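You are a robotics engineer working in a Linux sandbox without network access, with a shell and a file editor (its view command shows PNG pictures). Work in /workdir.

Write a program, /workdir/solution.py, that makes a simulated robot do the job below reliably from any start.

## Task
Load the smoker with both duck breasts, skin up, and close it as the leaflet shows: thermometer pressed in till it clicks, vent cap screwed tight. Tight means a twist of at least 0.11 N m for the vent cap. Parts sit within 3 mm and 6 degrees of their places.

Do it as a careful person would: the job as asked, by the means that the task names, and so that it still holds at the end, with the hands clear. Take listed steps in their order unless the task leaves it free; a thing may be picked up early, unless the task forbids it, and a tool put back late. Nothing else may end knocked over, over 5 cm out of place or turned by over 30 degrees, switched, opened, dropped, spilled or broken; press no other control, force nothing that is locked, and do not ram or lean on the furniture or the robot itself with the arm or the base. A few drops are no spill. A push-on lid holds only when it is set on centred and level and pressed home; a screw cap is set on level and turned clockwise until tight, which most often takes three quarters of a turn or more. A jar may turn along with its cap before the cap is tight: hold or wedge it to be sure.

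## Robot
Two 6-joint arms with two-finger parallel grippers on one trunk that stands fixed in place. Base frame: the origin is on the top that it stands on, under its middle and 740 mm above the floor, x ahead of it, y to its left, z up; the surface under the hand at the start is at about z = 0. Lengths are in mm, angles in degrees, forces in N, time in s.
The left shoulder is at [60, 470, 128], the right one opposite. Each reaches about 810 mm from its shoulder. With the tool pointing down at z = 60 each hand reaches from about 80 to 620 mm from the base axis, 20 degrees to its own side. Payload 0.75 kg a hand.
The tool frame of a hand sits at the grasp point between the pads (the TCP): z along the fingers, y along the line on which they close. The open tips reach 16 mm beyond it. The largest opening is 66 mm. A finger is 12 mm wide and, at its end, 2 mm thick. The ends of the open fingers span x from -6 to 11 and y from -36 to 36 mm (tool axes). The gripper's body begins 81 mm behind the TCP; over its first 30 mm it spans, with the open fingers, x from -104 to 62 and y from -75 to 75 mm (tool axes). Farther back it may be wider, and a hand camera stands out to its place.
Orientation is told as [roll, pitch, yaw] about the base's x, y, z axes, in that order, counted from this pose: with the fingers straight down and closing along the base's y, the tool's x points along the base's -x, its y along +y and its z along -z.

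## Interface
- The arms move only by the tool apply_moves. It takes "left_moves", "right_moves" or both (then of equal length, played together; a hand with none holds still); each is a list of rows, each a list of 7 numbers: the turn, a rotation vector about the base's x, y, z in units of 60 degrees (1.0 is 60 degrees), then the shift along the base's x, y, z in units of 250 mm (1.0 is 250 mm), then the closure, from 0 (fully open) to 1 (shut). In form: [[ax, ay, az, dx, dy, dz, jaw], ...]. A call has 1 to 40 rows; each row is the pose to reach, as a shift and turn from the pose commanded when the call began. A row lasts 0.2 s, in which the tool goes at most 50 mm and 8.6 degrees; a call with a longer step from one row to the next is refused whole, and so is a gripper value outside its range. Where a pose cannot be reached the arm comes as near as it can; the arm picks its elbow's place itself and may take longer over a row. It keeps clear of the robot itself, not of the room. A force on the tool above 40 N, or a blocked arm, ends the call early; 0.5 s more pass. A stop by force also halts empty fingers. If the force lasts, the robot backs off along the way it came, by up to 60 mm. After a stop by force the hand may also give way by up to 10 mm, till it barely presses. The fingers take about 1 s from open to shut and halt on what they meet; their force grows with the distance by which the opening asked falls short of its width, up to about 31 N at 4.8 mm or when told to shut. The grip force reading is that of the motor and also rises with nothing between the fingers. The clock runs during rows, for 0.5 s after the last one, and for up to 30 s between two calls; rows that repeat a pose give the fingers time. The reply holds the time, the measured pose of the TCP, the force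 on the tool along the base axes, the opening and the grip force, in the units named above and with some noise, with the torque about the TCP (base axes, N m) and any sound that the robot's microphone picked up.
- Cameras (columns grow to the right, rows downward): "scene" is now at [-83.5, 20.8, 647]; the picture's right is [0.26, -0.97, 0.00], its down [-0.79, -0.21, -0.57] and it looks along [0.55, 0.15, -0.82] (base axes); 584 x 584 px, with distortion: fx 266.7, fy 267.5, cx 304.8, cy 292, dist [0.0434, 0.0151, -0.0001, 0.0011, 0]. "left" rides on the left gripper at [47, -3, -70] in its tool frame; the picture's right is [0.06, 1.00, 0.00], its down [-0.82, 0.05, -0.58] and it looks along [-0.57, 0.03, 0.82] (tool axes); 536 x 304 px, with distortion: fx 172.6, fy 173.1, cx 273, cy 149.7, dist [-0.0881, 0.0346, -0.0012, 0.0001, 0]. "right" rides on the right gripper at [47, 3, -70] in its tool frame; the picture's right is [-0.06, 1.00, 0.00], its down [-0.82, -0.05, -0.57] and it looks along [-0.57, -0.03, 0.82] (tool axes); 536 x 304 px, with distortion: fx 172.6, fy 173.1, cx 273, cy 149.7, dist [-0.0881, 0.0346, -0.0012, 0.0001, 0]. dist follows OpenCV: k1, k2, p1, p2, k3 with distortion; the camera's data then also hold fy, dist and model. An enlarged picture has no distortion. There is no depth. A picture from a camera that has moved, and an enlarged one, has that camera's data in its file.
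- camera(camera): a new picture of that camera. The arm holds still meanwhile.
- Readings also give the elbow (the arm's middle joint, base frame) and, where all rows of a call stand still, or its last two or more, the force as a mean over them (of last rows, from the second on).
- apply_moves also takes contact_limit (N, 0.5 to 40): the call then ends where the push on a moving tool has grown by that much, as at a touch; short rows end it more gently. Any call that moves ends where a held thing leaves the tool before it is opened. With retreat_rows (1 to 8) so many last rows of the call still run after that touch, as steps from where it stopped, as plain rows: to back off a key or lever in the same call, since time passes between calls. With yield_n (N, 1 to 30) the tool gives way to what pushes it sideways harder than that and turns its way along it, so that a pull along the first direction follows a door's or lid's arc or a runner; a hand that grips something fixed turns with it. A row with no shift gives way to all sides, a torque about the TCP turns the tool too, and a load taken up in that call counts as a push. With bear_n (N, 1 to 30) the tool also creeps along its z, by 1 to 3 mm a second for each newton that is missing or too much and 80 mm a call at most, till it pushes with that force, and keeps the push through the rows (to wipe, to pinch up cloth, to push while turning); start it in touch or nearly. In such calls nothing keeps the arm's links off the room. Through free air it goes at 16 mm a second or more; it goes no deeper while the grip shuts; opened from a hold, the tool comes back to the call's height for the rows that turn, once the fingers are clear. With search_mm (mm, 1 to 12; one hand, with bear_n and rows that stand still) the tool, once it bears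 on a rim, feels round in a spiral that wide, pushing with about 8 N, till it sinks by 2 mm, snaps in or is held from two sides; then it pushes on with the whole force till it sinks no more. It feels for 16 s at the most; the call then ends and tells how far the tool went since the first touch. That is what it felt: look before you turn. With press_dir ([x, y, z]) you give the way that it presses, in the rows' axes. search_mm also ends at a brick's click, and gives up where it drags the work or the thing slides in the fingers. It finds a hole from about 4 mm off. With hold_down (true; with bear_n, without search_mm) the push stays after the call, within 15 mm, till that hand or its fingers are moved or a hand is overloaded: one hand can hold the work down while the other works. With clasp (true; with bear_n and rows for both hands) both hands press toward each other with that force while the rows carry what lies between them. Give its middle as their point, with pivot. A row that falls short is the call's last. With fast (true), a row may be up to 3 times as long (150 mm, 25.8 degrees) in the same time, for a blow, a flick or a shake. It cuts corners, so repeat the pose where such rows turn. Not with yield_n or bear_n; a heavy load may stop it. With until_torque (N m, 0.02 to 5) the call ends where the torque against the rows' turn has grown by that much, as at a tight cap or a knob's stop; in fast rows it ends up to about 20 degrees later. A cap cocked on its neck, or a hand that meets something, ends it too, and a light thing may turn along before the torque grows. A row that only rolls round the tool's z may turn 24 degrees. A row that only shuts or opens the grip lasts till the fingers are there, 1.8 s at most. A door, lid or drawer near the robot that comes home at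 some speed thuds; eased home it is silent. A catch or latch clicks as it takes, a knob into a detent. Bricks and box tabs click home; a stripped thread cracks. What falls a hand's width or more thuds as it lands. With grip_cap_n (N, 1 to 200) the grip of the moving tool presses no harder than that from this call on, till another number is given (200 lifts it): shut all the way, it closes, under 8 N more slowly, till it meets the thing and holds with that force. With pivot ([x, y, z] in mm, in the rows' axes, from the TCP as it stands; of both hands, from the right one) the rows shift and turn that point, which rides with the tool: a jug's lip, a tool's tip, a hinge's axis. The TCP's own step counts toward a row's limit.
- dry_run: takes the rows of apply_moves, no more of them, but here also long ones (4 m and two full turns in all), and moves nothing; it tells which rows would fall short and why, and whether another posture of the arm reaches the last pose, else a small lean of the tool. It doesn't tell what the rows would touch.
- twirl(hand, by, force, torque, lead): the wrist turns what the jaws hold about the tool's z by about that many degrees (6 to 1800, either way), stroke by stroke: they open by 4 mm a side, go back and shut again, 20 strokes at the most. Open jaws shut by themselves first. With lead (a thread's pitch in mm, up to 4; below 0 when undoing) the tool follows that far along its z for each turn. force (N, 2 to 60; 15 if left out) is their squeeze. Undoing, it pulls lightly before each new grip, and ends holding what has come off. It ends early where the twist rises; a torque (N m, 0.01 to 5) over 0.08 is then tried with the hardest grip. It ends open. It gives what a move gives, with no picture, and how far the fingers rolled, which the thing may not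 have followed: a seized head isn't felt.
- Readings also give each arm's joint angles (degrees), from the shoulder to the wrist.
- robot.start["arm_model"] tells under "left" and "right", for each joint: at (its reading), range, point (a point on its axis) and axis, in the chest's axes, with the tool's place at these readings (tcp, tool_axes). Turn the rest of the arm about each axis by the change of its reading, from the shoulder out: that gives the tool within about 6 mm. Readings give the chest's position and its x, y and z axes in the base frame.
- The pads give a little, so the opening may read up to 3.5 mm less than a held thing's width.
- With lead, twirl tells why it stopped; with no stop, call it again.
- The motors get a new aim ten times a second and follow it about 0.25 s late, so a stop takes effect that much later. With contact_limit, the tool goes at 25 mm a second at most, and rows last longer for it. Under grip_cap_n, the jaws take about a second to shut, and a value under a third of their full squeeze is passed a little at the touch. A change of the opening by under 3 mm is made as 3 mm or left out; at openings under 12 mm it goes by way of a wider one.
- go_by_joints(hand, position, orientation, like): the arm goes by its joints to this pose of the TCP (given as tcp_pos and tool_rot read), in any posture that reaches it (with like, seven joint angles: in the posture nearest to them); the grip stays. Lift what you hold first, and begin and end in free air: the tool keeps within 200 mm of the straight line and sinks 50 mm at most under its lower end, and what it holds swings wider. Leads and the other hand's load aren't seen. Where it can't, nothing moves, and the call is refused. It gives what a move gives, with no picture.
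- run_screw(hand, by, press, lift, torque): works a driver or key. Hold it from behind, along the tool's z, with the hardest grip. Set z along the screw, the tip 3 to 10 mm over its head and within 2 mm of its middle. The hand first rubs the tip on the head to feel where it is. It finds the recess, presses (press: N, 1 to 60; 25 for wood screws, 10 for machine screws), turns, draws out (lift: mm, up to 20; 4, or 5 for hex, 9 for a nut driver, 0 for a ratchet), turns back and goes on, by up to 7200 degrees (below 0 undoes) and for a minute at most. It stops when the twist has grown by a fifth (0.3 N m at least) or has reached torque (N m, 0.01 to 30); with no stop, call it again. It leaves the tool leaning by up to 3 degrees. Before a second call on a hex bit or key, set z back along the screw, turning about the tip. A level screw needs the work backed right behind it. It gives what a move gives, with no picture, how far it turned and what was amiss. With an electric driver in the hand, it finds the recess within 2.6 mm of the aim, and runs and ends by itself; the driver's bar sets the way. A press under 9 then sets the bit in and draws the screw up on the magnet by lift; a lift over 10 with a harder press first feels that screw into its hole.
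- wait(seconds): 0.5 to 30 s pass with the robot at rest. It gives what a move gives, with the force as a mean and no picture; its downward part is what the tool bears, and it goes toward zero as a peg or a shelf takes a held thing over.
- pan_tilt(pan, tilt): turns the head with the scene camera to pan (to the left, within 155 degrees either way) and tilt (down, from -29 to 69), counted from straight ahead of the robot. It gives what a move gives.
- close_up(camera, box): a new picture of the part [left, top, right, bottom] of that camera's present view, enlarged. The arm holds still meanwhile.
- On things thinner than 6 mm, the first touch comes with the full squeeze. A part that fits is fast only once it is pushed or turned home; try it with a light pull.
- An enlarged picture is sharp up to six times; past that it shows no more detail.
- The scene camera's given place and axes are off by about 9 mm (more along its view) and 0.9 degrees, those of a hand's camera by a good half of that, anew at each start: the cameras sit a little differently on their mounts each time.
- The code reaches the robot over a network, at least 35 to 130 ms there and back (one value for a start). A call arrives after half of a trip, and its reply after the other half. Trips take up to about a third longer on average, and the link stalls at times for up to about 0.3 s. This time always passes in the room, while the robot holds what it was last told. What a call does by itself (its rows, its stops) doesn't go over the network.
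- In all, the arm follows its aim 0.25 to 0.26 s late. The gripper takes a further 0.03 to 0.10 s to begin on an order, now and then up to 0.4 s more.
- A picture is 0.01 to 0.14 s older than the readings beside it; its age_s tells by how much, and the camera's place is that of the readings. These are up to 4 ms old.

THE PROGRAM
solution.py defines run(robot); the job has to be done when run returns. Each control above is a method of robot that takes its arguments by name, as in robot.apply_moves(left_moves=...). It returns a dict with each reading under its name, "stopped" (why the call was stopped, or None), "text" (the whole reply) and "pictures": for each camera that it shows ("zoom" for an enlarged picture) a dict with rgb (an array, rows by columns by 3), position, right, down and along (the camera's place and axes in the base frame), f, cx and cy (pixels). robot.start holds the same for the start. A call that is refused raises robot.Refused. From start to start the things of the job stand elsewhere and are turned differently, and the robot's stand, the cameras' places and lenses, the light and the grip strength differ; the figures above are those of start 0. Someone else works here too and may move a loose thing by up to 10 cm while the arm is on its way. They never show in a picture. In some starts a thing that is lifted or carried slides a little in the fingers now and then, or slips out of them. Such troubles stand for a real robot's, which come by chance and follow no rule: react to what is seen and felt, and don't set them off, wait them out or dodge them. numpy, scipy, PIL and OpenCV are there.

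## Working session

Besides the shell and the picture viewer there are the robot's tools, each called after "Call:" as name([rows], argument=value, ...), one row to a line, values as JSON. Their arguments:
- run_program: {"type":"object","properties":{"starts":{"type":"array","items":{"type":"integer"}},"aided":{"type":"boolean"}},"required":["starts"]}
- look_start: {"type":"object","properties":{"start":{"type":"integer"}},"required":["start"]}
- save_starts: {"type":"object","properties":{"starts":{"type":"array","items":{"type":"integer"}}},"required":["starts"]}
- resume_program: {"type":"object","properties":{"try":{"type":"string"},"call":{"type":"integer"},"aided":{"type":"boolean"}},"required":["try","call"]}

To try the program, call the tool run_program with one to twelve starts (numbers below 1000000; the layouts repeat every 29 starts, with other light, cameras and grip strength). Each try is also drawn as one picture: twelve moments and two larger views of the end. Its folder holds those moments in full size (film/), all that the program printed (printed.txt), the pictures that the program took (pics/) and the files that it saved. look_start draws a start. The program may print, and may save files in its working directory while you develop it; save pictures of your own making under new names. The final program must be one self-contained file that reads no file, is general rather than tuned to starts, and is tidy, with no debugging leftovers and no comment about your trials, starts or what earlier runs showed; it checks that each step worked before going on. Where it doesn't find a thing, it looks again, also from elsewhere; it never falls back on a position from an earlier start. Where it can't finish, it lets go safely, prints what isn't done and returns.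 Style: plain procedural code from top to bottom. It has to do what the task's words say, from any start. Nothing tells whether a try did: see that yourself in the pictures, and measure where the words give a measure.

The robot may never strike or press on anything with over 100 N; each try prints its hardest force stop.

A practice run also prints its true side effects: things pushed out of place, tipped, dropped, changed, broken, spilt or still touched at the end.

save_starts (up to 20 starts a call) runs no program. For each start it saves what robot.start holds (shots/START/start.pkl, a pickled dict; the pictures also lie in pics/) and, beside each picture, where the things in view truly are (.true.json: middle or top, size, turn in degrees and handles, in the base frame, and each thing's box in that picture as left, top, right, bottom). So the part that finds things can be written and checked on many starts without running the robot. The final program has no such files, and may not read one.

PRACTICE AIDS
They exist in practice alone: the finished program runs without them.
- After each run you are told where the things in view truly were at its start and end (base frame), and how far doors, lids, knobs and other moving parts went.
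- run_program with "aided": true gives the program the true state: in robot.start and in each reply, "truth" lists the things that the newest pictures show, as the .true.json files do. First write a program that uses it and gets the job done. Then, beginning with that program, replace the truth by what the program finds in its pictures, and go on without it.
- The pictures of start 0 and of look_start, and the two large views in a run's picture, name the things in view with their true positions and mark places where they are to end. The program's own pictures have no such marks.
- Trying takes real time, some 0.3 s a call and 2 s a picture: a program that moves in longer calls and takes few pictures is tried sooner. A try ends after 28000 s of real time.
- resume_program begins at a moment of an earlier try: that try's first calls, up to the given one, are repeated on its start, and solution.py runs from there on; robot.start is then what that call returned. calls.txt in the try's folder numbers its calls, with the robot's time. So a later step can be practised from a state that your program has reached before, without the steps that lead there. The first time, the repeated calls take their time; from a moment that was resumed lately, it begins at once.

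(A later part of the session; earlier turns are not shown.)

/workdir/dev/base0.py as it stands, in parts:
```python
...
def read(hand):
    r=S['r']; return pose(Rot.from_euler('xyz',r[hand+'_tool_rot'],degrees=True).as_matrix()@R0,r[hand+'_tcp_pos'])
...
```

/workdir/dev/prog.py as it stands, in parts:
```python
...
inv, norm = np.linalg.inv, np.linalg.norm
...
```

```bash
cd /workdir/dev; cat src/80_close.py src/50_move.py; cat t32.py t33.py
```

```text
# ---------------------------------------------------------------- pressing and screwing

def press_thermometer():
    """Push the dial straight down with the shut fingertips till it clicks."""
    name, options = 'thermometer', []

    def pose(way, tip):
        return shift(*carry(where(name), np.array([0, 0, 49.7]))) @ way @ shift(*-tip)

    for hand, azimuth, lean in itertools.product(HANDS, range(0, 360, 15), [*range(-46, -5, 4), *range(6, 47, 4)]):
        way = turn(z=azimuth) @ turn(y=lean) @ DOWN
        tip = min(FINGER[:2], key=lambda corner: carry(way, corner)[2])
        T = pose(way, tip)
        cost = max(strain(hand, shift(z=z) @ T) for z in (-15, 40)) + (lean / 12) ** 2 + (joints(hand, T)[3] / 8) ** 2
        options.append((cost, hand, way, tip))
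    cost, hand, way, tip = min(options, key=lambda option: option[0])
    if cost == np.inf:
        return False
    make_room(hand)
    travel(hand, shift(z=40) @ pose(way, tip))
    set_jaw(hand, 66)
    if not look(hand, 'lid', name)[1]:
        return False
    set_jaw(hand, 0, grip_cap_n=200)
    align(hand, shift(z=5) @ pose(way, tip), 1.0, 2.0, tip)
    glide(hand, shift(z=-2) @ pose(way, tip), step=5, free=False)
    state['heard'].clear()
    touch = carry(where(hand), tip)
    outward = unit((touch - SHOULDER[hand]) * [1, 1, 0])
    for force, sway in itertools.product(range(9, 46, 3), (0, 0.12, -0.12)):
        q = state['q'][hand]
        pushed = send(hand, [q + lag(hand, q, np.zeros(6)) + give(hand, q, force * (sway * outward - [0, 0, 1]), tip)], step=8)
        if not pushed or state['heard'] or norm((carry(where(hand), tip) - touch)[:2]) > 8:
            break
    if state['heard'] and pushed:
        q = state['q'][hand]
        send(hand, [q + lag(hand, q, np.zeros(6)) + give(hand, q, [0, 0, -force], tip)], step=8)
    sunk = touch[2] - carry(where(hand), tip)[2]
    rise(hand, 45)
    set_jaw(hand, 66)
    clicked = bool({'click', 'snap'} & set(state['heard']))
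    set_part(name, where('lid') @ seats(name)[0] if clicked else where(name) @ shift(z=-sunk / 2), [1, 1, 4, 2, 2, 1], 'lid')
    seen = look(hand, 'lid', name)[1]
    return clicked and seen is not False and misfit(name)[1] < 4


def twist_felt(hand):
    """The torque against a clockwise turn of the tool, in N m."""
    return -np.array(state['reply'][hand + '_moment']) @ where(hand)[:3, 2]


def screw_stroke(hand):
    """Turn the held cap clockwise as far as the wrist goes. Tells whether it came tight; None if it went wrong."""
    drive, firm = state['drive'][hand], 0
    while state['q'][hand][5] < 148:
        turned = send(hand, [drive['command'] + [0, 0, 0, 0, 0, 3 if firm else 8]])
        if not turned or state['reply'][hand + '_width'] < GRIPS['cap'][1] - 5:
            return None
        firm = firm + 1 if twist_felt(hand) > 0.15 else 0
        if firm >= 2 and twist_felt(hand) > 0.3 or firm >= 7:
            return True
    return False


def tighten_cap():
    """Turn the cap clockwise, stroke by stroke, till it is tight."""
    name = 'cap'
    set_part(name, shift(*where(name)[:3, 3]), [1, 1, 1, 0.5, 0.5, 0], 'lid')
    options = [(strain(hand, where(name) @ way, reserve=0) + abs(joints(hand, where(name) @ way)[5] + 145) / 10, hand, way)
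               for hand in HANDS for way in (grasp_pose(name, azimuth, 0) for azimuth in range(0, 360, 5))]
    cost, hand, way = min(options, key=lambda option: option[0])
    if cost == np.inf:
        return False
    tight = False if close_in(name, hand, way) else None
    for _ in range(10):
        if tight is not False:
            break
        set_jaw(hand, 0, grip_cap_n=200)
        tight = screw_stroke(hand)
        set_jaw(hand, 50, grip_cap_n=200)
        if tight is False:
            send(hand, [state['drive'][hand]['command'] + [0, 0, 0, 0, 0, -145 - state['q'][hand][5]]])
            loosen(name, [0.5, 0.5, 1, 0.3, 0.3, 0])
            if not (look(hand, name)[0] and align(hand, where(name) @ way, 1.2, 2.0)):
                tight = None
    rise(hand, 45)
    set_jaw(hand, 66)
    loosen(name, [1, 1, 1.5, 1, 1, 0])
    seen = look(hand, 'lid', name)[1]
    side, up, angle = misfit(name)
    return bool(tight) and seen is not False and side < 3 and up < 0 and angle < 5


# ---------------------------------------------------------------- moving
# A joint rests short of its command by its sag and, against its last motion, by its friction.

STIFFNESS = np.array([60.0, 165.0, 420.0, 40.0, 115.0, 10.0])
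SAG = np.array([0, -1.08, -0.42, -0.5, -0.25, 0])
FRICTION = np.array([0.2, 0.56, 0.48, 0.2, 0.28, 0.22])
SMALLEST_STEP = np.array([0.05, 0.06, 0.06, 0.1, 0.1, 0.1])


def note_command(hand, q):
    state['drive'][hand].update(command=q.copy(), sense=np.zeros(6), bias=np.zeros(6))


def anchor(hand, T):
    """Go to a pose nearby by the joints, after which the commanded pose is known exactly."""
    R = T @ DOWN
    angles = np.degrees([np.arctan2(R[2, 1], R[2, 2]), np.arcsin(-R[2, 0]), np.arctan2(R[1, 0], R[0, 0])])
    try:
        note_reply(state['robot'].go_by_joints(hand=hand, position=T[:3, 3].tolist(), orientation=angles.tolist(),
                                               like=state['reply'][hand + '_joint angles']))
    except state['robot'].Refused:
        return
    note_command(hand, state['q'][hand] if state['reply']['stopped'] else joints(hand, T))


def note_reply(reply):
    state['reply'] = reply
    state['heard'] += [sound for sound in ('click', 'snap', 'crack') if sound in reply['text'].partition('heard:')[2].partition('\n')[0]]
    for hand in HANDS:
        note_joints(hand, joints(hand, read_pose(reply, hand)))


def levers(hand, q, point=(0, 0, 0)):
    """How a point of the tool moves with each joint, in m per radian."""
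    points = [carry(links(hand, q + change)[2], np.array(point, float)) for change in np.eye(7, 6, -1) * 0.1]
    return (np.array(points[1:]) - points[0]) / 1000 / np.radians(0.1)


def give(hand, q, force, point=(0, 0, 0)):
    """By how much the command has to lead the joints for the tool to push with this force."""
    return np.degrees(levers(hand, q, point) @ force / STIFFNESS)


def lag(hand, q, sense):
    """By how much the command has to lead the joints for them to rest at q, having moved in this sense."""
    elbow, wrist, tool = links(hand, q)
    outward = np.array([np.cos(np.radians(q[0])), np.sin(np.radians(q[0])), 0]) / 300
    e, w, t = ((T[:3, 3] - SHOULDER[hand]) @ outward for T in (elbow, wrist, tool))
    weight = np.cross(tool[:3, 2], [0, 0, -1])
    loads = np.array([0, 0.425 * e + 0.4 * w + 0.225 * t, 0.67 * w + 0.375 * t - 1.04 * e,
                      weight @ wrist[:3, 2], weight @ wrist[:3, 1], 0])
    drive = state['drive'][hand]
    rest = SAG * loads + sense * (FRICTION + [0, 0.48, 0, 0, 0, 0] * abs(loads)) * drive['rub'] + drive['bias']
    return rest + (give(hand, q, [0, 0, drive['weight']]) if drive['weight'] else 0)


def send(hand, aims, step=40.0, **options):
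    """Command these joint angles in turn, in rows of at most so many mm. Tells whether all rows were played.

    A stretched arm goes slowly, since its motors' torques read as large forces.
    """
    drive, rows = state['drive'][hand], []
    for a, b in zip([drive['command']] + aims, aims):
        pace = max((min(a[2], b[2]) - ELBOW_BEND) ** 2 / 450, 0.8)
        for count in itertools.count(int(abs(b - a)[1:3].max() / pace) + 1):
            between = [a + (b - a) * i / count for i in range(count + 1)]
            tools = [links(hand, q)[2] for q in between]
            if all((np.array(apart(A, B)) <= [step, 8.2]).all() for A, B in zip(tools, tools[1:])):
                break
        rows += between[1:]
    while rows:
        origin, moves = links(hand, drive['command'])[2], []
        while rows and len(moves) < 40 and apart(origin, links(hand, rows[0])[2])[1] < 160:
            drive['command'] = rows.pop(0)
            T = links(hand, drive['command'])[2]
            moves.append(np.r_[untwist(T @ inv(origin))[3:] / 60, (T - origin)[:3, 3] / 250, drive['jaw']].tolist())
        note_reply(state['robot'].apply_moves(**{hand + '_moves': moves}, **options))
        if state['reply']['stopped']:
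            note_command(hand, state['q'][hand])
            drive['emptied'] |= 'left the tool' in state['reply']['stopped']
            return False
        if 'out of reach' in state['reply']['text']:
            drive['command'] = state['q'][hand] + lag(hand, state['q'][hand], drive['sense'])
            return False
    return True


def reading_for(hand, T):
    """The joint readings at which the tool is truly at T."""
    q = joints(hand, shift(*-state['errors'][SLOT[hand]][17:]) @ T)
    return q - joint_errors(hand, q, state['errors'])


def move(hand, path, step=40.0, free=True, **options):
    """Take the tool through these true poses. In free air the joints' lag is learnt on the way."""
    drive, begun = state['drive'][hand], state['q'][hand]
    aims, last, aim, sense = [], begun, drive['command'], drive['sense']
    drive['bias'] *= np.exp(-abs(reading_for(hand, path[-1]) - begun).max() / 60)
    for T in path:
        q = reading_for(hand, T)
        going = abs(q - last) > SMALLEST_STEP
        turning = going & (np.sign(q - last) != sense)
        sense = np.where(going, np.sign(q - last), sense)
        lead = lag(hand, q, sense)
        if len(path) > 1 and not aims and turning.any():
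            aims.append(np.where(turning, last + lead, aim))
        aim, last = np.where(going, q + lead, aim), np.where(going, q, last)
        aims.append(aim)
    drive['sense'] = sense
    done = send(hand, aims, step, **options)
    if done and free:
        miss = np.clip(last - state['q'][hand], -0.5, 0.5) * (last != begun)
        drive['bias'] = np.clip(drive['bias'] + 0.35 * miss, -0.8, 0.8)
        drive['rub'] = np.clip(drive['rub'] + 0.06 * miss * sense / FRICTION, 0.7, 1.4)
    return done


def straight(A, B, spacing=12.0):
    """Poses along the straight way from A to B."""
    change = untwist(inv(A) @ B)
    count = int(max(norm(change[:3]) / spacing, norm(change[3:]) / 6)) + 1
    return [A @ twist(change * i / count) for i in range(1, count + 1)]


def glide(hand, T, **options):
    return move(hand, straight(where(hand), T), **options)


def align(hand, T, near, level=0.8, point=(0, 0, 0)):
    """Bring a point of the tool (tool frame) to its place at the pose T, sparing the coarse wrist joints."""
    point = np.array(point, float)
    for _ in range(7):
        now = where(hand)
        miss = carry(T, point) - carry(now, point)
        turned = apart(now, T)[1] > level
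        if not turned and norm(miss * [1, 1, 0.5]) < near:
            return True
        q = joints(hand, now)
        q[:3] += np.degrees(np.linalg.solve(levers(hand, q, point)[:3].T, miss / 1000))
        if not glide(hand, T if turned or norm(miss) > 5 else links(hand, q)[2]):
            return False
    return norm((carry(T, point) - carry(where(hand), point)) * [1, 1, 0.5]) < 2 * near


def set_jaw(hand, width, **options):
    drive = state['drive'][hand]
    drive['jaw'] = float(np.clip(1 - width / 66, 0, 1))
    send(hand, [drive['command']] * 2, **options)
    return state['reply'][hand + '_width']


from vv import *
D=pickle.load(open('seatings.pkl','rb')); np.set_printoptions(precision=2)
def fresh(e,cam,pan_slack,slack,edges=None):
    vp,vn=e[cam]; p=vpic(vp); k=kind_of(e['name']); state['random']=np.random.default_rng(0); Tp=vp['T']
    if pan_slack is not None:
        root=np.diag(pan_slack); c,_,s=fit([(p,P.EDGES['pan'])],Tp,root,SOLIDS['pan'],vp['sc']); Tp=Tp@twist(root@c)
    rel=inv(vp['T'])@vn['T']; T=Tp@shift(*rel[:2,3],SEATS[k][2])@turn(z=yaw_of(rel)); root=np.diag(slack)
    c,_,s=fit([(p,P.EDGES[k] if edges is None else edges)],T,root,SOLIDS[k],vn['sc']); return (inv(Tp)@T@twist(root@c))[:2,3]
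def score(tag,k,f):
    E=np.array([f(e)-e['true'] for e in D if kind_of(e['name'])==k]); n=np.sort(norm(E,axis=1))
    print(f'{k:5s}{tag:28s} rms',np.sqrt((E**2).mean(0)),'worst',n[-4:],flush=True); return E
if __name__=='__main__':
  for k in sys.argv[1:]:
    score('online',k,lambda e:e['bel'])
    S=[2,2,.3,.2,.2,1.5]
    a=score('head',k,lambda e:fresh(e,'scene',None,S))
    b=score('head+pan',k,lambda e:fresh(e,'scene',[1.5,1.5,.3,.1,.1,.5],S))
    score('head+pan free',k,lambda e:fresh(e,'scene',[2,2,2,.5,.5,.5],S))
    c=score('hand',k,lambda e:fresh(e,'hand',None,S))
    d=score('hand+pan',k,lambda e:fresh(e,'hand',[1.5,1.5,1,.3,.3,.5],S))
    for t,E in (('head&hand',(a+c)/2),('both+pan',(b+d)/2)): print(f'{k:5s}{t:28s} rms',np.sqrt((E**2).mean(0)),'worst',np.sort(norm(E,axis=1))[-4:])
from t32 import *
for k in sys.argv[1:]:
    R=[e for e in D if kind_of(e['name'])==k]
    for cam,ps in (('scene',[2,2,2,.5,.5,.5]),('scene',[1.5,1.5,.3,.1,.1,.5]),('hand',[1.5,1.5,1,.3,.3,.5])):
        E=[];A=[];F=[]
        for e in R:
            d=fresh(e,cam,ps,[2,2,.3,.2,.2,1.5])-e['true']; eye=inv(e[cam][0]['T'])[:3,3]-np.r_[e['true'],SEATS[k][2]+10]; u=unit(eye[:2])
            E.append([d@u,u[0]*d[1]-u[1]*d[0]]); A.append(norm(eye[:2])/eye[2])
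            y=yaw_of(inv(e[cam][0]['T'])@e[cam][1]['T']); F.append(turn(z=-y)[:2,:2]@d)
        E=np.array(E); print(k,cam,'toward camera / across: mean',E.mean(0),'sd',E.std(0),'tan',np.mean(A).round(2),'| own frame mean',np.mean(F,0),'sd',np.std(F,0),flush=True)
```

```bash
cd /workdir/dev; cat src/60_plan.py; sed -n 95,179p src/20_shapes.py
```

```text
# ---------------------------------------------------------------- planning

BULK = {**SOLIDS, 'rack': [block(3, 22, 46, 56), block(101.5, 65.5, 0, 25.5)]}
# Per kind: the height of the fingertips on the part, its width there and the squeeze.
GRIPS = {'cup': (7.5, 56, 20), 'puck': (11.2, 46.8, 20), 'tray': (6, 17.8, 200), 'rack': (36, 11.4, 200), 'duck': (5, 53, 6),
         'lid': (14, 37, 200), 'cap': (4, 31.6, 20), 'thermometer': (37, 44, 200)}
GRIPS_FROM_BELOW = {'cup': (10, 56, 20), 'duck': (17, 53, 6), 'cap': (11, 31.6, 20), 'thermometer': (24, 4.9, 200)}
WEIGHTS = {'cup': 0.8, 'puck': 0.2, 'tray': 4, 'rack': 2, 'duck': 2, 'lid': 4, 'cap': 0.3, 'thermometer': 0.5}
SEATS = {'cup': ('pan', 0, 4), 'puck': ('pan', 0, 9.2), 'tray': ('pan', 0, 30.4), 'rack': ('pan', 0, 34.4), 'duck': ('pan', 50, 62),
         'lid': ('pan', 0, 87.5), 'cap': ('lid', VENT, 15.5), 'thermometer': ('lid', GROMMET, -15.5)}
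LIES_ON = {'rack': 'tray', 'duck': 'rack'}
# A breast's outline is skewed against its length.
DUCK_SKEW = 1.8


def gripper_cloud(width):
    """Points on the gripper, each with the room that it needs."""
    points = []
    for solid in GRIPPER:
        ends = corners(solid)
        sides = [(a, b) for a, b in itertools.combinations(ends, 2) if (a != b).sum() == 1]
        points += [line(a, b, int(norm(a - b) / 14) + 1)[:, :3] for a, b in sides] + [ends]
    for finger in fingers(width):
        points += [line(finger[i], finger[j], 7)[:, :3] for i, j in ((2, 4), (3, 5), (4, 6), (5, 7), (0, 8), (1, 9), (6, 10))] + [finger]
    points = np.vstack(points)
    return np.c_[points, np.interp(points[:, 2], [-80, -30, 8], [7, 3, 0])]


def clearance(hand, cloud, poses, ignored=(), extra=()):
    """The room that a cloud of points on a hand has to spare at each of these poses."""
    points = np.vstack([carry(T, cloud[:, :3]) for T in poses])
    least = np.minimum(points[:, 2], distance(ROBOT_PARTS, points))
    things = [(BULK[kind_of(name)], where(name)) for name in state['poses'] if name not in ignored]
    for other in HANDS:
        if other != hand and load_of(other):
            jaws = [block(12, 6, -60, 16, y=side * (state['reply'][other + '_width'] / 2 + 6)) for side in (1, -1)]
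            things.append((GRIPPER + jaws, where(other)))
    for solids, T in [*things, *state['fixtures'].values(), *extra]:
        least = np.minimum(least, distance(solids, carry(inv(T), points)))
    return (least.reshape(len(poses), -1) - cloud[:, 3]).min(1)


def strain(hand, T, weight=0.0, reserve=3):
    """A cost for the arm's posture at T under a load; endless where it can't be taken with this much in reserve."""
    span = norm(wrist_of(hand, T))
    if not 170 < span < 600 - 2 * reserve:
        return np.inf
    q = joints(hand, T) - state['errors'][SLOT[hand][:6]]
    spare = np.minimum(q - [-143, -103, 12, -123, 9, -169], [143, 70, 175, 123, 125, 169] - q)
    if spare.min() < reserve:
        return np.inf
    stretch = max(span - 560, 0) / 18
    overload = max(norm((T[:3, 3] - SHOULDER[hand])[:2]) - 740 + 42 * weight, 0) / 8 if weight > 1 else 0
    return (np.maximum(18 - spare, 0) ** 2).sum() / 100 + stretch ** 2 + overload ** 2 + abs(q[5]) / 200


def grasp_pose(kind, azimuth, lean, roll=0.0, slide=0.0, from_below=False):
    """The tool's pose in the part's frame. The rack's round handle goes deep between the pads."""
    T = turn(z=azimuth) @ turn(x=roll) @ turn(y=lean) @ DOWN @ shift(0 if kind == 'cap' else -2, 0, -1 if kind == 'rack' else -10)
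    tips = -GRIPS_FROM_BELOW[kind][0] if from_below else GRIPS[kind][0]
    height = tips + 15.3 if kind == 'rack' else tips + 0.3 * abs(roll) - carry(T, FINGER[:2])[:, 2].min()
    return turn(x=180 * from_below) @ shift(0, slide, height) @ T


def grasps(kind, from_below=False, awkward=False):
    """The ways to take a part, each with a cost. Awkward ones are from the side or off the middle."""
    azimuths = (-90, 90) if kind in ('duck', 'rack') else range(0, 360, 15)
    steepest = 88 if awkward and kind in ROUND else 48
    rolls = range(-30, 31, 10) if kind == 'rack' else (0, -8, 8) if awkward and kind == 'duck' else (0,)
    slides = range(-28, 29, 14) if awkward and kind == 'duck' else (0,)
    best_slide = 14 * (from_below and kind == 'duck')
    return [(grasp_pose(kind, azimuth, lean, roll, slide, from_below),
             (np.hypot(lean, roll) / 18) ** 2 + (abs(slide) - best_slide) ** 2 / 40)
            for azimuth, lean, roll, slide in itertools.product(azimuths, range(-steepest, steepest + 1, 8), rolls, slides)]


def tipped(kind, grasp):
    """A part's pose against its resting one, where the hand is too slanted to lay it flat and lets it tip over."""
    excess = tilt_of(grasp @ DOWN) - 45
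    if kind not in LEANS or not 5 < excess < 60:
        return np.eye(4)
    T = turn(*excess * unit(np.cross([0, 0, 1], grasp[:3, 2])))
    return shift(z=-carry(T, EDGES[kind][:, :3])[:, 2].min()) @ T


def is_from_below(kind, grasp):
    return kind in GRIPS_FROM_BELOW and grasp[2, 2] > 0.3


def grip_of(name, grasp):
    """The width of a part in a grasp, the squeeze, and how far the jaws open to take it and to leave it."""
    kind = kind_of(name)
    _, width, squeeze = (GRIPS_FROM_BELOW if is_from_below(kind, grasp) else GRIPS)[kind]
    if kind == 'duck':
        return width, squeeze, 66 if holder(name) or off_pan(where(name)[:3, 3]) > 0 else 61, 57.5
    return width, squeeze, min(width + 24, 66), width + 10


def seats(name, share=0.5):
    """The poses, in the frame of the part that carries it, at which a part is in its place.

    The rack and the breasts follow the part that they lie on by this share of its offset.
    """
    kind, base = kind_of(name), np.eye(4)
    _, x, z = SEATS[kind]
    sides, skew = [x], 0
    if kind == 'duck':
        taken = [(inv(where('pan')) @ where(other))[0, 3] for other in state['fitted'] if kind_of(other) == 'duck' and other != name]
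        sides, skew = [side for side in (x, -x) if all(side * other < 0 for other in taken)], DUCK_SKEW
    if LIES_ON.get(kind) in state['fitted']:
        T = inv(where('pan')) @ where(LIES_ON[kind])
        base = shift(*share * T[:2, 3]) @ turn(z=share * ((yaw_of(T) + 90) % 180 - 90))
    return [base @ shift(side, 0, z) @ turn(z=yaw + skew) for side in sides for yaw in range(0, 360, 15 if kind in ROUND else 180)]


def off_pan(points):
    """How far the nearest of some points is from the pan, as seen from above."""
    return distance([block(120, 82.5, -1e4, 1e4)], carry(inv(where('pan')), np.atleast_2d(points))).min()


def pan_wall(T):
    """The pan's thin wall, filled in on the side on which the tool at T is not."""
    return [block(147, 110, 0, 92.8, 29.6) if off_pan(T[:3, 3]) < 0 else block(119.8, 82.3, 0, 92.8)], where('pan')


def hover_height(name, T):
    """How far a part has to be lifted from the pose T to pass over the pan."""
    top, least = {'cap': (112, 30), 'thermometer': (112, 50)}.get(name, (94, 30))
    points = np.vstack([carry(T, EDGES[kind_of(name)][::4, :3]), T[:3, 3]])
    lowest = points[:, 2].min()
    return max(top + 8 - lowest, 20) if off_pan(points) < 3 and lowest < top + 50 else least


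def blame(hand, T):
    """A cost for a pose of a hand that is like one at which it has failed."""
    return sum(6 for other, pose in state['failures'] if other == hand and (np.array(apart(pose, T)) < [25, 20]).all())


def best_way(name, source, hands, choices, targets, known, may_tip=False):
    """The cheapest free way (cost, hand, grasp, target's number) to put a part at one of the targets.

    The part is taken at the pose source; without one it is in the hand already. What was worked out is kept in known.
    """
    kind, ways, held = kind_of(name), [], source is None
    lift, hovers = 0 if held else hover_height(name, source), [hover_height(name, target) for target, _ in targets]
    for hand, (grasp, effort) in itertools.product(hands, choices):
        if not held:
            T = source @ grasp
            effort += max(strain(hand, pose, WEIGHTS[kind]) for pose in (T, shift(z=lift) @ T, T @ shift(z=-45)))
            effort += (tilt_of(T @ DOWN) / 30) ** 2 + blame(hand, T)
        release = tipped(kind, grasp) @ grasp if may_tip else grasp
        for number, (target, extra) in enumerate(targets if effort < np.inf else ()):
            T = target @ release
            key = hand, (np.round(T, 1) + 0.0).tobytes()
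            if key not in known:
                strains = [strain(hand, shift(z=z) @ T, WEIGHTS[kind], 0 if held else 3) for z in (0, hovers[number])]
                known[key] = max(strains) + blame(hand, T)
            if known[key] + extra < np.inf:
                ways.append((effort + known[key] + extra, hand, grasp, number, T))
    wide, narrow = (gripper_cloud(width) for width in grip_of(name, choices[0][0])[2:])
    for cost, hand, grasp, number, T in sorted(ways, key=lambda way: way[0]):
        checks = [(narrow, [shift(z=z) @ T for z in (0, 15, 30, 50)], [])]
        if not held:
            T = source @ grasp
            lifted = [shift(z=30) @ T] if source[2, 3] < 150 else []
            checks.insert(0, (wide, [T @ shift(z=-z) for z in (0, 20, 45)] + lifted, [(BULK[kind], source)]))
        for cloud, poses, extra in checks:
            key = hand, (np.round(poses[0], 1) + 0.0).tobytes(), len(extra)
            if key not in known:
                known[key] = clearance(hand, cloud, poses, [name], extra + [pan_wall(poses[0])]).min()
            if known[key] < (-2 if held else -0.5) - 0.6 * min(state['setbacks'], 5):
                break
        else:
            return cost, hand, grasp, number
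    return np.inf, None, None, None


def seat_targets(name):
    """The part's seats in the base frame. The lid's cost what its cap and its thermometer will."""
    targets = []
    for seat in seats(name):
        T, cost = where(SEATS[kind_of(name)][0]) @ seat, 0
        if name == 'lid':
            cost = min(strain(hand, T @ shift(VENT, 0, 30) @ turn(z=azimuth) @ DOWN) for hand in HANDS for azimuth in range(0, 360, 90))
            cost += carry(T, np.array([VENT, 0, 0]))[0] / 200
        targets.append((T, cost))
    return targets


def cells_of(points):
    return tuple(np.clip((points[:, :2] - GRID[0, 0]) / CELL, 0, np.array(GRID.shape[:2]) - 1).astype(int).T)


def resting_places(name, inverted):
    """Free places on the table, those between the hands first: for each, the poses in which a part can lie there."""
    kind = kind_of(name)
    lying = shift(z=21.8) @ turn(y=61) @ shift(z=-44.4) if kind == 'thermometer' else np.eye(4)
    lying = shift(z=max(solid[6] for solid in SOLIDS[kind])) @ turn(x=180) if inverted else lying
    yaws = (0,) if kind in ('cup', 'puck', 'cap') else range(0, 360 if kind in ('lid', 'thermometer') else 180, 30)
    body = carry(lying, EDGES[kind][::5, :3])
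    body[:, :2] += unit(body[:, :2]) * (abs(EDGES[kind][:, 6]).max() + 10)
    for x, y in sorted(itertools.product(range(110, 500, 30), range(-420, 421, 30)), key=lambda place: 0.6 * place[0] + abs(place[1])):
        poses = []
        for T in (shift(x, y) @ turn(z=yaw) for yaw in yaws):
            points = carry(T, body)
            bare = state['bare'][cells_of(points)].mean() > 0.95
            if bare or (kind in ('lid', 'tray', 'rack') and state['seen'][cells_of(points)].all()):
                if clearance(holder(name), np.c_[points[:, :2], np.full((len(points), 2), [14.1, 0])], [np.eye(4)], [name]) > 14:
                    poses.append(shift(z=0 if bare else BOARD) @ T @ lying)
        if poses:
            yield poses


def meeting_places():
    """Poses in the air at which a hand offers a part's top to the other."""
    for x, z in ((260, 260), (300, 310), (220, 220)):
        yield [shift(x, 0, z) @ turn(z=azimuth) @ turn(y=tilt) for azimuth in (-90, 90) for tilt in (80, 95)]


def plan(name, aside=False, taker=None):
    """The next leg of a part's way: (hand, grasp, goal, pose). The goal is its 'seat', the 'table' or the other 'hand'."""
    kind, targets, held, known = kind_of(name), seat_targets(name), holder(name) and not taker, {}
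    inverted = is_from_below(kind, state['poses'][name]) if held else kind in GRIPS_FROM_BELOW and tilt_of(where(name)) > 125
    meeting = inverted and not aside
    source, hands = (None, [holder(name)]) if held else (where(name), [taker] if taker else HANDS)
    choices = [(inv(state['poses'][name]), 0)] if held else grasps(kind, inverted, state['setbacks'] > 0)
    cost, hand, grasp, number = (np.inf,) * 4 if inverted or aside else best_way(name, source, hands, choices, targets, known)
    best = cost, (hand, grasp, 'seat', seats(name)[number]) if cost < np.inf else None
    for count, poses in enumerate(meeting_places() if meeting else resting_places(name, inverted)):
        if best[0] < 12 + 4 * count or count > 40:
            break
        stops = []
        for T in poses:
            takers = [HANDS[int(T[1, 2] < 0)]] if meeting else HANDS
            onward = min(best_way(name, T, takers, grasps(kind), targets, known)[0], 50 if aside or meeting else np.inf)
            stops += [(shift(z=drop) @ T @ turn(z=spin), onward + 6 + drop) for spin in range(0, 360, 15 if kind in ROUND else 360)
                      for drop in (0, 6)[:1 + bool(held and aside)] if onward < np.inf]
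        cost, hand, grasp, number = best_way(name, source, hands, choices, stops, known, may_tip=True)
        if cost < best[0]:
            best = cost, (hand, grasp, 'hand' if meeting else 'table', stops[number][0] @ tipped(kind, grasp))
    return best[1]


def within_reach(hand, T, span=596.0):
    """T, drawn toward the shoulder as far as the arm needs it."""
    wrist = wrist_of(hand, T)
    radius = norm(wrist[:2])
    allowed = np.clip(radius, 120, np.sqrt(max(span ** 2 - wrist[2] ** 2, 120 ** 2)))
    return shift(*wrist[:2] * (allowed / radius - 1)) @ T


def travel(hand, goal):
    """Take the tool, with what it holds, to a pose in free air by a way that touches nothing."""
    start, goal, held = where(hand), within_reach(hand, goal), load_of(hand)
    cloud = gripper_cloud(state['reply'][hand + '_width'])[::2]
    for name in held:
        points = carry(inv(start) @ where(name), EDGES[kind_of(name)][::3, :3])
        cloud = np.vstack([cloud, np.c_[points, np.zeros(len(points))]])
    at_ends, routes = clearance(hand, cloud, [start, goal], held), []
    for height, bow in itertools.product((0, 130, 160, 190, 230, 290), (0, 0.5, 1)):
        A, B = (within_reach(hand, shift(z=max(height - T[2, 3], 0)) @ T, max(norm(wrist_of(hand, T)), 565)) for T in (start, goal))
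        qa, qb = joints(hand, A), joints(hand, B)
        count = int(max(apart(A, B)[0] / 32, abs(qb - qa).max() / 6)) + 2
        route = straight(start, A, 25) if apart(start, A)[0] > 1 else []
        for s in np.arange(1, count + 1) / count:
            s = s - np.sin(2 * np.pi * s) / 16
            T = links(hand, qa + (qb - qa) * s)[2]
            T[:3, 3] = (A + (B - A) * s)[:3, 3]
            T[0, 3] += bow * np.sin(np.pi * s) * (320 - T[0, 3])
            route.append(within_reach(hand, T, max(norm(wrist_of(hand, A)), norm(wrist_of(hand, B)), 565)))
        route += straight(B, goal, 25) if apart(B, goal)[0] > 1 else []
        needed = [min(15, *(at_ends - 2 + [0.15 * apart(T, end)[0] for end in (start, goal)])) for T in route]
        routes.append((np.maximum(needed - clearance(hand, cloud, route, held), 0).sum(), route))
        if routes[-1][0] == 0:
            break
    return move(hand, min(routes, key=lambda entry: entry[0])[1], step=48)


def park(hand):
    """Send an empty hand to its waiting place."""
    if not load_of(hand) and apart(where(hand), WAITING[hand])[0] > 50:
        travel(hand, WAITING[hand])
        anchor(hand, WAITING[hand])


def make_room(hand):
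    park(HANDS[hand == 'left'])


    return name.rstrip('12')


def middle_of(kind):
    return np.array([0, 0, (EDGES[kind][:, 2].min() + EDGES[kind][:, 2].max()) / 2])


def size_of(kind):
    return norm(EDGES[kind][:, :3] - middle_of(kind), axis=1).max()


def finger_edges(width):
    pairs = (((7, 0, 16.3), (-1.3, 0, 16), 6), ((7.3, 1.6, 16.3), (12.9, 13.4, -10.9), 14), ((-2.4, 0, 15.9), (-17.2, 4.1, -24.9), 14))
    return np.vstack([line(*[(x, s * (width / 2 + y), z) for x, y, z in (a, b)], count) for s in (1, -1) for a, b, count in pairs])


FINGER = np.array([(8.1, 0, 16.3), (-2.4, 0, 16), (7.3, 1.6, 16.3), (-2.4, 1.6, 16), (12.9, 13.4, -11), (-11, 13.4, -11),
                   (20, 22, -50), (-26, 22, -50), (20, 6, -50), (-26, 6.6, -50), (18, 24, -64), (18, 6, -64)])
CARRIAGE = np.array([(30, 12, -45), (30, 60, -45), (0, 25, -55), (0, 60, -55)])


def fingers(width, shape=FINGER):
    return [(shape + [0, width / 2, 0]) * [1, s, 1] for s in (1, -1)]


GRIPPER = [block(30, 75, -112, -81), block(26, 23, -140, -81, x=-80), block(10, 10, -92, -66, x=53), block(36, 32, -200, -112)]
BALL = unit(np.array([p for p in itertools.product((-1.0, 0.0, 1.0), repeat=3) if any(p)]))


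def corners(solid):
    _, x, y, a, b, bottom, top, _ = solid
    return np.array(list(itertools.product((x - a, x + a), (y - b, y + b), (bottom, top))))


def grown(solids, by):
    return [(is_round, x, y, a + by, b + by, bottom - by, top + by, wall and wall + 2 * by)
            for is_round, x, y, a, b, bottom, top, wall in solids]


def distance(solids, points):
    """How far points are from the solids; below zero inside them."""
    least = np.full(len(points), np.inf)
    for is_round, x, y, a, b, bottom, top, wall in solids:
        flat = abs(points[:, :2] - [x, y])
        side = (norm(flat / [a, b], axis=1) - 1) * min(a, b) if is_round else (flat - [a, b]).max(1)
        side = np.maximum(side, -side - wall) if wall else side
        least = np.minimum(least, np.maximum(side, np.maximum(bottom - points[:, 2], points[:, 2] - top)))
    return least


def passage(is_round, a, b, start, ray):
    """Where rays enter and leave an upright prism of endless height, as fractions of their length."""
    o, d = start[:2] / [a, b], ray[:, :2] / [a, b]
    if is_round:
        square = (d * d).sum(1) + 1e-12
        middle = -(d @ o) / square
        half = np.sqrt(np.maximum(middle ** 2 - (o @ o - 1) / square, 0))
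        return middle - half, middle + half
    near, far = (-np.sign(d + 1e-12) - o) / (d + 1e-12), (np.sign(d + 1e-12) - o) / (d + 1e-12)
    return near.max(1), far.min(1)


def hidden(solids, eye, points):
    """Which points the solids hide from the eye."""
    ray = points - eye
    depth = np.zeros(len(points))
    for is_round, x, y, a, b, bottom, top, wall in solids:
        start = eye - [x, y, 0]
        levels = (np.array([[bottom + 0.3], [top - 0.3]]) - eye[2]) / (ray[:, 2] + 1e-9)
        low, high = np.maximum(levels.min(0), 0), np.minimum(levels.max(0), 1)
        for sign, inset in ((1, 0.3), (-1, wall - 0.3))[:2 if wall else 1]:
            enter, leave = passage(is_round, a - inset, b - inset, start, ray)
            depth += sign * np.maximum(np.minimum(leave, high) - np.maximum(enter, low), 0)
    return depth * norm(ray, axis=1) > 0.6


def outline(edges, eye):
    """The points and directions of edge samples as seen from the eye."""
    points, along, radius = edges[:, :3], edges[:, 3:6], edges[:, 6:]
    back = eye - points
    back = back - along * (back * along).sum(1, keepdims=True)
    lean = np.clip(abs(radius) / norm(back, axis=1, keepdims=True), 0, 1)
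    return points + radius * np.sqrt(1 - lean ** 2) * unit(np.cross(along, back)) + abs(radius) * lean * unit(back), along
```

```bash
cd /workdir/dev; cat harness.py exp12.py lg.py lg2.py; cat t31.py vv.py
```

```text
from off import *
LOG=open('log.txt','w'); N=[0]; VIEWS=[]
os.makedirs('ov',exist_ok=True)
def pr(*a): print(f"[{state['reply'].get('t',0):.0f}]",*a,file=LOG,flush=True)
def f1(v): return ' '.join(f'{x:.1f}' for x in np.ravel(v))
def wrap(name,after):
    g=getattr(P,name)
    def w(*a,**k):
        r=g(*a,**k); after(r,*a,**k); return r
    setattr(P,name,w); globals()[name]=w
_fit=P.fit; LAST={}
def fitw(views,T,root,*a,**k):
    r=_fit(views,T,root,*a,**k); LAST.update(T0=T,T=T@twist(root@r[0]),sup=r[2],m=norm(r[0]),d=root@r[0]); return r
P.fit=fitw
_snap=P.snap
def snapw(cam,box=None):
    p=_snap(cam,box); N[0]+=1; p['no']=N[0]; return p
P.snap=snapw
def m_after(r,p,cam,name,*a,**k):
    q=LAST['sup'].mean() if len(LAST['sup']) else 0; sc=screens_for(name,cam+' camera')
    if 'no' not in p: return
    pr(f"  see#{p['no']} {cam[0]} {name} {'ok' if r else 'FAIL' if r is False else 'none'} q{q:.2f} n{len(LAST['sup'])} m{LAST['m']:.1f} d {f1(LAST['d'])}")
    p['ov']=overlay(p,kind_of(name),LAST['T'],sc,im=p.get('ov'),col=(0,0,255) if 'ov' not in p else (0,255,0))
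    im=p['ov'].copy(); cv2.putText(im,f"#{p['no']} {name} {q:.2f} t{state['reply'].get('t',0):.0f}",(4,16),0,.5,(0,255,255),1); cv2.imwrite(f"ov/{p['no']:03d}.jpg",im)
    VIEWS.append(dict(no=p['no'],name=name,cam=cam,T=LAST['T'],T0=LAST['T0'],q=q,ok=bool(r),sc=sc,f=p['f'],cx=p['cx'],cy=p['cy'],mask=np.packbits(p['mask']<1e4),held=holder(name),W=where(name)))
wrap('measure',m_after)
DRV=[]
def r_after(r,reply):
    if 'drive' in state: DRV.append({h:(state['drive'][h].get('command',state['q'][h]).copy(),state['q'][h].copy(),reply[h+'_wrist_force'],reply[h+'_moment'],reply['t']) for h in HANDS})
    if reply.get('stopped'): pr('  STOP',reply['stopped'])
    t=reply.get('text','')
    for l in t.split('\n'):
        if any(w in l.lower() for w in('heard','short','felt')): pr('  TEXT',l[:200])
wrap('note_reply',r_after)
_sj=P.set_jaw
def set_jaw(h,w,**k):
    T=where(h); r=_sj(h,w,**k); pr(f"  jaw {h[0]} {w:.0f} -> {r} F{state['reply'][h+'_gripper_force']} moved {f1((where(h)-T)[:3,3])}"); return r
P.set_jaw=set_jaw
wrap('offset',lambda r,n,T: pr('  off',n,f1(r),'xy',f1((inv(where('pan'))@where(n))[:2,3]),'F',(state['reply'][holder(n)+'_wrist_force'][2],round(state['errors'][SLOT[holder(n)][16]],2)) if holder(n) else ''))
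for n in('take','put','calibrate_fingers','calibrate_arm','close_in','set_down','hand_over','seated','inspect','locate','take_stock','locate_pan','press_thermometer','tighten_cap','screw_stroke','recover','install','in_place','lay_aside','nudge'):
    wrap(n,lambda r,*a,n=n,**k: pr(n.upper(),*[x for x in a if isinstance(x,str)],r,f'cpu {time.process_time():.0f}'))
P.FINISH.update(thermometer=P.press_thermometer,cap=P.tighten_cap)
wrap('travel',lambda r,h,T: r or pr('TRAVEL',h,False))
wrap('plan',lambda r,n,*a,**k: pr('PLAN',n,*((r[0],r[2],f'lean {tilt_of(r[1]@DOWN):.0f}',f1(r[3][:3,3]),f'{yaw_of(r[3]):.0f}','span %.0f'%norm(wrist_of(r[0],where(n)@r[1]))) if r else ['none'])))
def d_after(r,n,pics,cam,*a):
    pr('  detect',n,cam,f"#{pics[0].get('no')} {r[0]:.2f}",*([f1(r[1][:3,3]),f'yaw {yaw_of(r[1]):.0f} tilt {tilt_of(r[1]):.0f}'] if r[1] is not None else []))
wrap('detect',d_after)
TRACE=[0]
def s_after(r,h,*a,**k):
    if TRACE[0]:
        R=state['reply']; pr('    R',f1(where(h)[:3,3]),'F',R[h+'_wrist_force'],'Mz %.3f'%P.twist_felt(h),'q5 %.0f'%state['q'][h][5],'w',R[h+'_width'],R[h+'_gripper_force'])
wrap('send',s_after)
def traced(n):
    g=getattr(P,n)
    def w(*a):
        TRACE[0]=1; r=g(*a); TRACE[0]=0; return r
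    setattr(P,n,w); return w
traced('screw_stroke'); P.FINISH['thermometer']=traced('press_thermometer')
def dump(): pickle.dump(VIEWS,open('views.pkl','wb')); pickle.dump(DRV,open('drv.pkl','wb'))
def report(robot,only=None,far=125):
    r=robot.close_up(camera='scene',box=[0,0,584,584]); N[0]+=1
    if not r.get('truth'): return
    tr=truths(r['truth']); json.dump(r['truth'],open(f'truth_{N[0]}.json','w'))
    if 'pan' not in tr: return
    pan=truepose(tr['pan'])
    for n,t in tr.items():
        d=inv(pan)@truepose(t); d=d if abs(yaw_of(inv(pan)@where('pan')))<90 else turn(z=180)@d
        if n!='pan' and norm(d[:2,3])<far and (only is None or kind_of(only)==kind_of(n)): pr('TRUE',n,f1(d[:3,3]),f"yaw {yaw_of(d):.0f} tilt {t['tilt']}",*(['centre',f1(t['centre'])] if far>200 else []),'| believed',*([f1((inv(where('pan'))@where(only or n))[:3,3]),f'tilt {tilt_of(where(only or n)):.0f}'] if (only or n) in state['poses'] else []))
wrap('hunt',lambda r,n,pics,cam,*a,**k: pr('  hunt',n,cam,f"#{pics[0].get('no')} {r[0]:.2f}",*([f1(r[1][:3,3]),f'yaw {yaw_of(r[1]):.0f} tilt {tilt_of(r[1]):.0f}'] if r[1] is not None else [])))
wrap('mend_contents',lambda r,*a: r and pr('MEND',r,False))

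def keep_state(tag,**more): pickle.dump(more|{k:v for k,v in state.items() if k not in('robot','lens','before','reply')}|{'reply':{k:v for k,v in state['reply'].items() if k!='pictures'}},open(f"state_{tag}.pkl",'wb'))
wrap('plan',lambda r,n,*a,**k: r or keep_state(f"{n}_{state['reply'].get('t',0):.0f}"))

_hunt=P.hunt
def huntw(n,pics,cam,points,radius,covered=None,former=None):
    keep_state(f"hunt_{n}_{cam}_{pics[0].get('no')}",args=(n,[p.get('no') for p in pics],cam,points,radius,former and [p.get('no') for p in former]))
    return _hunt(n,pics,cam,points,radius,covered,former)
P.hunt=huntw
from harness import *
import harness,traceback
def run(robot):
    if type(robot).__name__!='Mock':
        wrap('seated',lambda r,*a: report(robot,a[0])); wrap('recover',lambda r,*a: report(robot,a[0],1e4))
    try: P.run(robot); report(robot)
    except Exception: pr(traceback.format_exc())
    pr('END',sorted(state['fitted']),f'cpu {time.process_time():.0f}'); dump()
# python lg.py RUN [START]: short log
import sys,glob,re
for d in sorted(glob.glob(f'/workdir/runs/{sys.argv[1]}_start{sys.argv[2] if len(sys.argv)>2 else "*"}')):
    s=int(d.split('start')[1]); L=open(d+'/log.txt').read(); out=[]; TR={}; last=None
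    for l in L.split('\n'):
        m=re.match(r'\[(\d+)\] +(.*)',l)
        if not m: continue
        t,w=m.group(1),m.group(2).split()
        if not w: continue
        if w[0]=='PLAN': last=w
        if w[0]=='TAKE' and 'True' in w: out.append(f"{w[1][:2]}{w[1][-1] if 'duck' in w[1] else ''}:{w[2][0]}{last[5] if len(last)>5 else ''}")
        if w[0] in('SET_DOWN','HAND_OVER') and 'True' in w: out.append('>')
        if w[0]=='STOP': out.append(f"[{t} {'SLIP' if 'left the' in l else 'STOP '+l.split('): ')[-1][:44]}]")
        if w[0]=='TEXT' and 'snap' not in l: out.append(f"[{t} {l.split('TEXT')[1][-60:].strip() if 'reach' in l else w[-1]}]")
        if w[0].isupper() and ('False' in w or 'None' in w or 'none' in w) and w[0] not in('RECOVER',) and not(w[0]=='SCREW_STROKE' and 'False' in w): out.append(f"[{t} {' '.join(w[:w.index('cpu')-1] if 'cpu' in w else w).lower()}]")
        if w[0]=='TRUE': TR[w[1]]=w[2:]
        if w[0]=='END': out.append(f'END t{t} cpu{w[-1]}')
    print(f'== {s} L{s%29}',' '.join(out)[:900])
    print('     ',' | '.join(f"{n[:3]} {float(v[0]):.0f},{float(v[1]):.0f},{float(v[2]):.0f}"+(f" y{(int(v[4])+90)%180-90}" if n[:3] in('tra','rac','duc','lid') else '')+(f" t{v[6]}" if v[6]!='0' else '') for n,v in TR.items()))
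    if 'Traceback' in L: print(L[L.index('Traceback'):][-700:])
# python lg2.py RUN START [t0 t1]: medium log of recoveries
import sys,re
t0,t1=(float(x) for x in (sys.argv[3:5] or (0,1e9)))
for l in open(f'/workdir/runs/{sys.argv[1]}_start{sys.argv[2]}/log.txt'):
    m=re.match(r'\[(\d+)\] +(.*)',l)
    if not m or not t0<=int(m.group(1))<=t1: continue
    w=m.group(2); k=w.split()[0] if w else ''
    if k in('off','jaw','R','LOCATE_PAN','TAKE_STOCK','RECOVER','TRAVEL','INSPECT') or k.startswith('see#'): continue
    if k in('CLOSE_IN','LOCATE','IN_PLACE','CALIBRATE_ARM','CALIBRATE_FINGERS') and 'True' in w or k=='detect' and int(m.group(1))<45: continue
    w=re.sub(r' cpu \d+','',w); w=re.sub(r'(\d)\.\d\b',r'\1',w) if k not in('detect','hunt') else re.sub(r'(\d)\.\d(?= )',r'\1',w)
    w=w.replace('stopped in row','').replace('the commanded pose is now the measured one','').replace('thermometer','th').replace(' believed',' bel').replace('tilt ','t').replace('yaw ','y').replace('centre','c')
    print(m.group(1),w[:105])
# data set: the last head picture (and hand picture) of each seating, with the truth
from vv import *
D=[]
for d in sorted(sum((glob.glob(f'/workdir/runs/{p}_start*') for p in ('026','027','028','030')),[])):
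    if not os.path.exists(d+'/views.pkl') or not os.path.exists(d+'/pics'): continue
    r=d.split('/')[-1]; L=open(d+'/log.txt').read().split('\n')
    try: V=loadviews(r)
    except Exception as e: print(r,'skip',e); continue
    for i,l in enumerate(L):
        w=l.split()
        if len(w)>3 and w[1]=='SEATED' and kind_of(w[2]) in UNGUIDED:
            n=w[2]; c=[(np.array(m.split()[3:5],float),np.array(m.split('believed')[1].split()[:2],float)) for m in L[i+1:i+3] if ' TRUE '+n[:4] in m]
            if not c: continue
            t,b=min(c,key=lambda x:norm(x[0]-x[1])); s=np.array([50*np.sign(t[0])*('duck' in n),0])
            if norm(t-s)>6: continue
            nos={cam:[int(m.split('see#')[1].split()[0]) for m in L[max(i-22,0):i] if 'see#' in m and m.split()[3]==n and (m.split()[2]=='s')==(cam=='scene')] for cam in('scene','hand')}
            e=dict(run=r,name=n,true=t,bel=b,seat=s)
            for cam in nos:
                vs={v['name']:v for v in V if nos[cam] and v['no']==nos[cam][-1]}
                if n in vs and 'pan' in vs: e[cam]=vs['pan'],vs[n]
            if 'scene' in e and 'hand' in e: D.append(e)
pickle.dump(D,open('seatings.pkl','wb')); print(len(D),{k:sum(kind_of(e['name'])==k for e in D) for k in UNGUIDED})
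from off import *
def loadviews(r):
    F=sorted(glob.glob(f'/workdir/runs/{r}/pics/*_zoom.png'),key=lambda f:int(f.split('/')[-1].split('_')[0]))
    V=pickle.load(open(f'/workdir/runs/{r}/views.pkl','rb')); J=[json.load(open(f[:-3]+'json')) for f in F]
    for v in V:
        c=[i for i in range(v['no']-1,min(v['no']+30,len(F))) if abs(J[i]['f']-v['f'])<.11 and abs(J[i]['cx']-v['cx'])<.11 and abs(J[i]['cy']-v['cy'])<.11]
        v['file']=F[c[0]]
    return V
def vpic(v):
    p=pic({k:v[k] for k in('file','f','cx','cy')}); h,w=p['rgb'].shape[:2]; p['mask']=np.where(np.unpackbits(v['mask'])[:h*w].reshape(h,w)>0,0,1e4); return p
if __name__=='__main__':
    V=loadviews(sys.argv[1]); ims=[]
    for a in sys.argv[2].split(','):
        vs=[v for v in V if v['no']==int(a)]; p=vpic(vs[0]); im=None
        for v,c in zip(vs,[(0,0,255),(0,255,0)]): im=overlay(p,kind_of(v['name']),v['T'],v['sc'],im=im,col=c,sc=float(sys.argv[3]))
        ims.append(im[int(len(im)*.15):int(len(im)*.85)] if vs[0]['cam']=='scene' else im)
    mont(ims,1,'a')
```

```bash
cd /workdir/dev; cat > t37.py <<'E'
# consecutive landings of the same part
import glob,re,numpy as np
for d in sorted(sum((glob.glob(f'/workdir/runs/{p}_start*') for p in ('026','027','028','030')),[])):
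    try: L=open(d+'/log.txt').read().split('\n')
    except: continue
    S={}
    for i,l in enumerate(L):
        w=l.split()
        if len(w)>3 and w[1]=='SEATED' and w[2][:4] in('tray','rack','duck'):
            n=w[2]; c=[(np.array(m.split()[3:5],float),np.array(m.split('believed')[1].split()[:2],float)) for m in L[i+1:i+3] if ' TRUE '+n[:4] in m]
            offs=[m for m in L[max(i-40,0):i] if ' off '+n in m]
            if not c: continue
            t,b=min(c,key=lambda x:np.linalg.norm(x[0]-x[1]))
            S.setdefault(n,[]).append(f"T{t} B{b} {w[4][0]}")
    for n,s in S.items():
        if len(s)>1: print(d.split('/')[-1],n,' | '.join(s))
E
python t37.py; cat t29.py
```

```text
026_start222 duck2 T[-49.   2.] B[-48.8   2.3] F | T[-50.  -2.] B[-50.1  -1.3] T
026_start223 rack T[-1.3 -0.5] B[-0.2 -0.8] T | T[0. 0.] B[ 1.4 -0.6] T
026_start223 duck1 T[-45.6  -0. ] B[-46.2   0.1] F | T[-49.7   0.9] B[-50.1   0.3] T | T[-48.3   1.3] B[-49.6   0.8] T
026_start223 duck2 T[52.8 -1.3] B[52.4 -0.4] T | T[49.7 -0.9] B[50.  -0.3] T
026_start227 tray T[ 2.4 -1.5] B[ 2.8 -0.7] F | T[ 2.2 -0.5] B[ 1.9 -0.3] T
026_start232 duck1 T[-50.    0.9] B[-49.7  -0.2] T | T[-49.9   2.6] B[-50.3   1.4] T
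027_start291 tray T[ 1.6 -1.6] B[ 2.9 -0.2] F | T[-0.3 -2.2] B[ 0.6 -0.6] T
027_start292 tray T[ 1. -2.] B[ 1.2 -1.9] F | T[0. 1.] B[0.2 0.3] T
027_start298 rack T[0.4 0.9] B[1.5 0.6] T | T[0.7 1.9] B[1.3 0.7] T
027_start298 duck1 T[-48.5   1. ] B[-45.4  -0.6] F | T[-48.5   1. ] B[-46.3   0.1] F | T[-48.5   1. ] B[-46.   -0.2] F
027_start301 tray T[1.4 2.9] B[1.4 3.1] F | T[ 0.7 -0.7] B[ 0.4 -0.4] T
028_start321 tray T[ 2. -2.] B[ 2.2 -2.8] F | T[1. 0.] B[-0.3 -0.5] T
028_start321 duck1 T[52.  2.] B[52.   1.7] F | T[-49.  -1.] B[-49.   -0.3] T
028_start322 duck2 T[49.   0.2] B[49.3  1.5] F | T[50.3  0.8] B[50.1  0.7] T
028_start325 rack T[ 0. -0.] B[ 0.4 -0.5] T | T[-0.8  0.6] B[ 0.5 -0. ] F | T[-1.4 -0.2] B[-0.3 -0.8] T
028_start325 duck1 T[-49.9   2. ] B[-50.2   1.1] T | T[-50.5   1.2] B[-50.2   0.9] T | T[-50.5   1.2] B[-50.5   0.8] T
028_start329 rack T[ 0.2 -1. ] B[ 1.8 -0.7] T | T[ 0.2 -1. ] B[ 1.6 -0.7] T
028_start329 duck1 T[-48.6  -2.2] B[-48.2  -2.7] F | T[-47.8  -1. ] B[-47.7  -0.9] F | T[-48.1   0. ] B[-48.1  -0.5] T | T[50.4 -1.6] B[50.6 -0.4] T
028_start336 tray T[ 3.2 -0.1] B[ 3.3 -0.2] F | T[ 2.2 -0.4] B[2.5 0.5] F
028_start339 tray T[ 0.  -2.2] B[-1.  -2.9] F | T[ 0.  -2.2] B[ 0.2 -2.6] F | T[-1.8  0.9] B[-1.3  0.4] T
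030_start378 tray T[ 1.3 -0.6] B[ 2.8 -0. ] F | T[ 0.3 -0.9] B[2.5 0.4] F
030_start380 rack T[ 1.9 -0.7] B[2.8 0. ] F | T[ 0.9 -0.3] B[0.8 0.5] T
030_start381 tray T[-0.8 -1.8] B[-1.5 -1.8] F | T[ 0.5 -1.3] B[ 0.3 -1.4] T
030_start385 tray T[ 0.5 -1.3] B[ 0.3 -2. ] F | T[1.3 0.5] B[0.3 0.2] T
030_start395 duck2 T[-51.1   3.2] B[-51.3   1.9] F | T[-50.1   1.3] B[-51.    0.2] T
030_start398 rack T[ 1. -0.] B[ 1.  -0.2] F | T[-1.  0.] B[-0.7 -0.3] T
030_start400 duck2 T[52.6  1.6] B[52.3 -0.6] F | T[50.7  2.8] B[50.8  1. ] T
030_start403 duck2 T[51.8 -3.7] B[52.2 -2.6] F | T[49.4  0. ] B[49.9  0.6] T
# python t29.py RUN_START panx pany yaw  no:names ... : offsets of the contents in head pictures of an unlogged run
from rs import *
run=sys.argv[1].replace('_','_start'); x,y,yaw=map(float,sys.argv[2:5]); ims=[]
for a in sys.argv[5:]:
    no,names=a.split(':'); fake(run); p=picture(run,int(no)); state['head']=camera_pose(p); p['mask']=np.full(p['rgb'].shape[:2],FAR,np.float32)
    set_part('pan',shift(x,y)@turn(z=yaw),PAN_SLACK); L=[]
    for n in names.split(','):
        side=-50 if n=='duck1' else 50 if n=='duck2' else 0
        set_part(n,where('pan')@shift(side,0,SEATS[kind_of(n)][2])@turn(z=DUCK_SKEW*(side!=0)),[2.5,2.5,.4,.25,.25,2],'pan'); L.append(n)
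    ok=[measure(p,'scene','pan') for _ in range(2)]; out=f'#{no} {ok[-1]}'; im=overlay(p,'pan',inv(where('scene camera'))@where('pan'),screens_for('pan','scene camera'),col=(255,0,0))
    for n in L:
        ok=[measure(p,'scene',n) for _ in range(2)]; T=inv(where('pan'))@where(n); out+=f'  {n} {ok[-1]} {T[:3,3]} y{yaw_of(T):.1f}'
        im=overlay(p,kind_of(n),inv(where('scene camera'))@where(n),screens_for(n,'scene camera'),im=im,col=(0,0,255) if n=='rack' else (0,255,0))
    print(out); cv2.putText(im,a,(4,16),0,.5,(0,255,255),1); ims.append(im)
mont(ims[-6:],3,'a')
```

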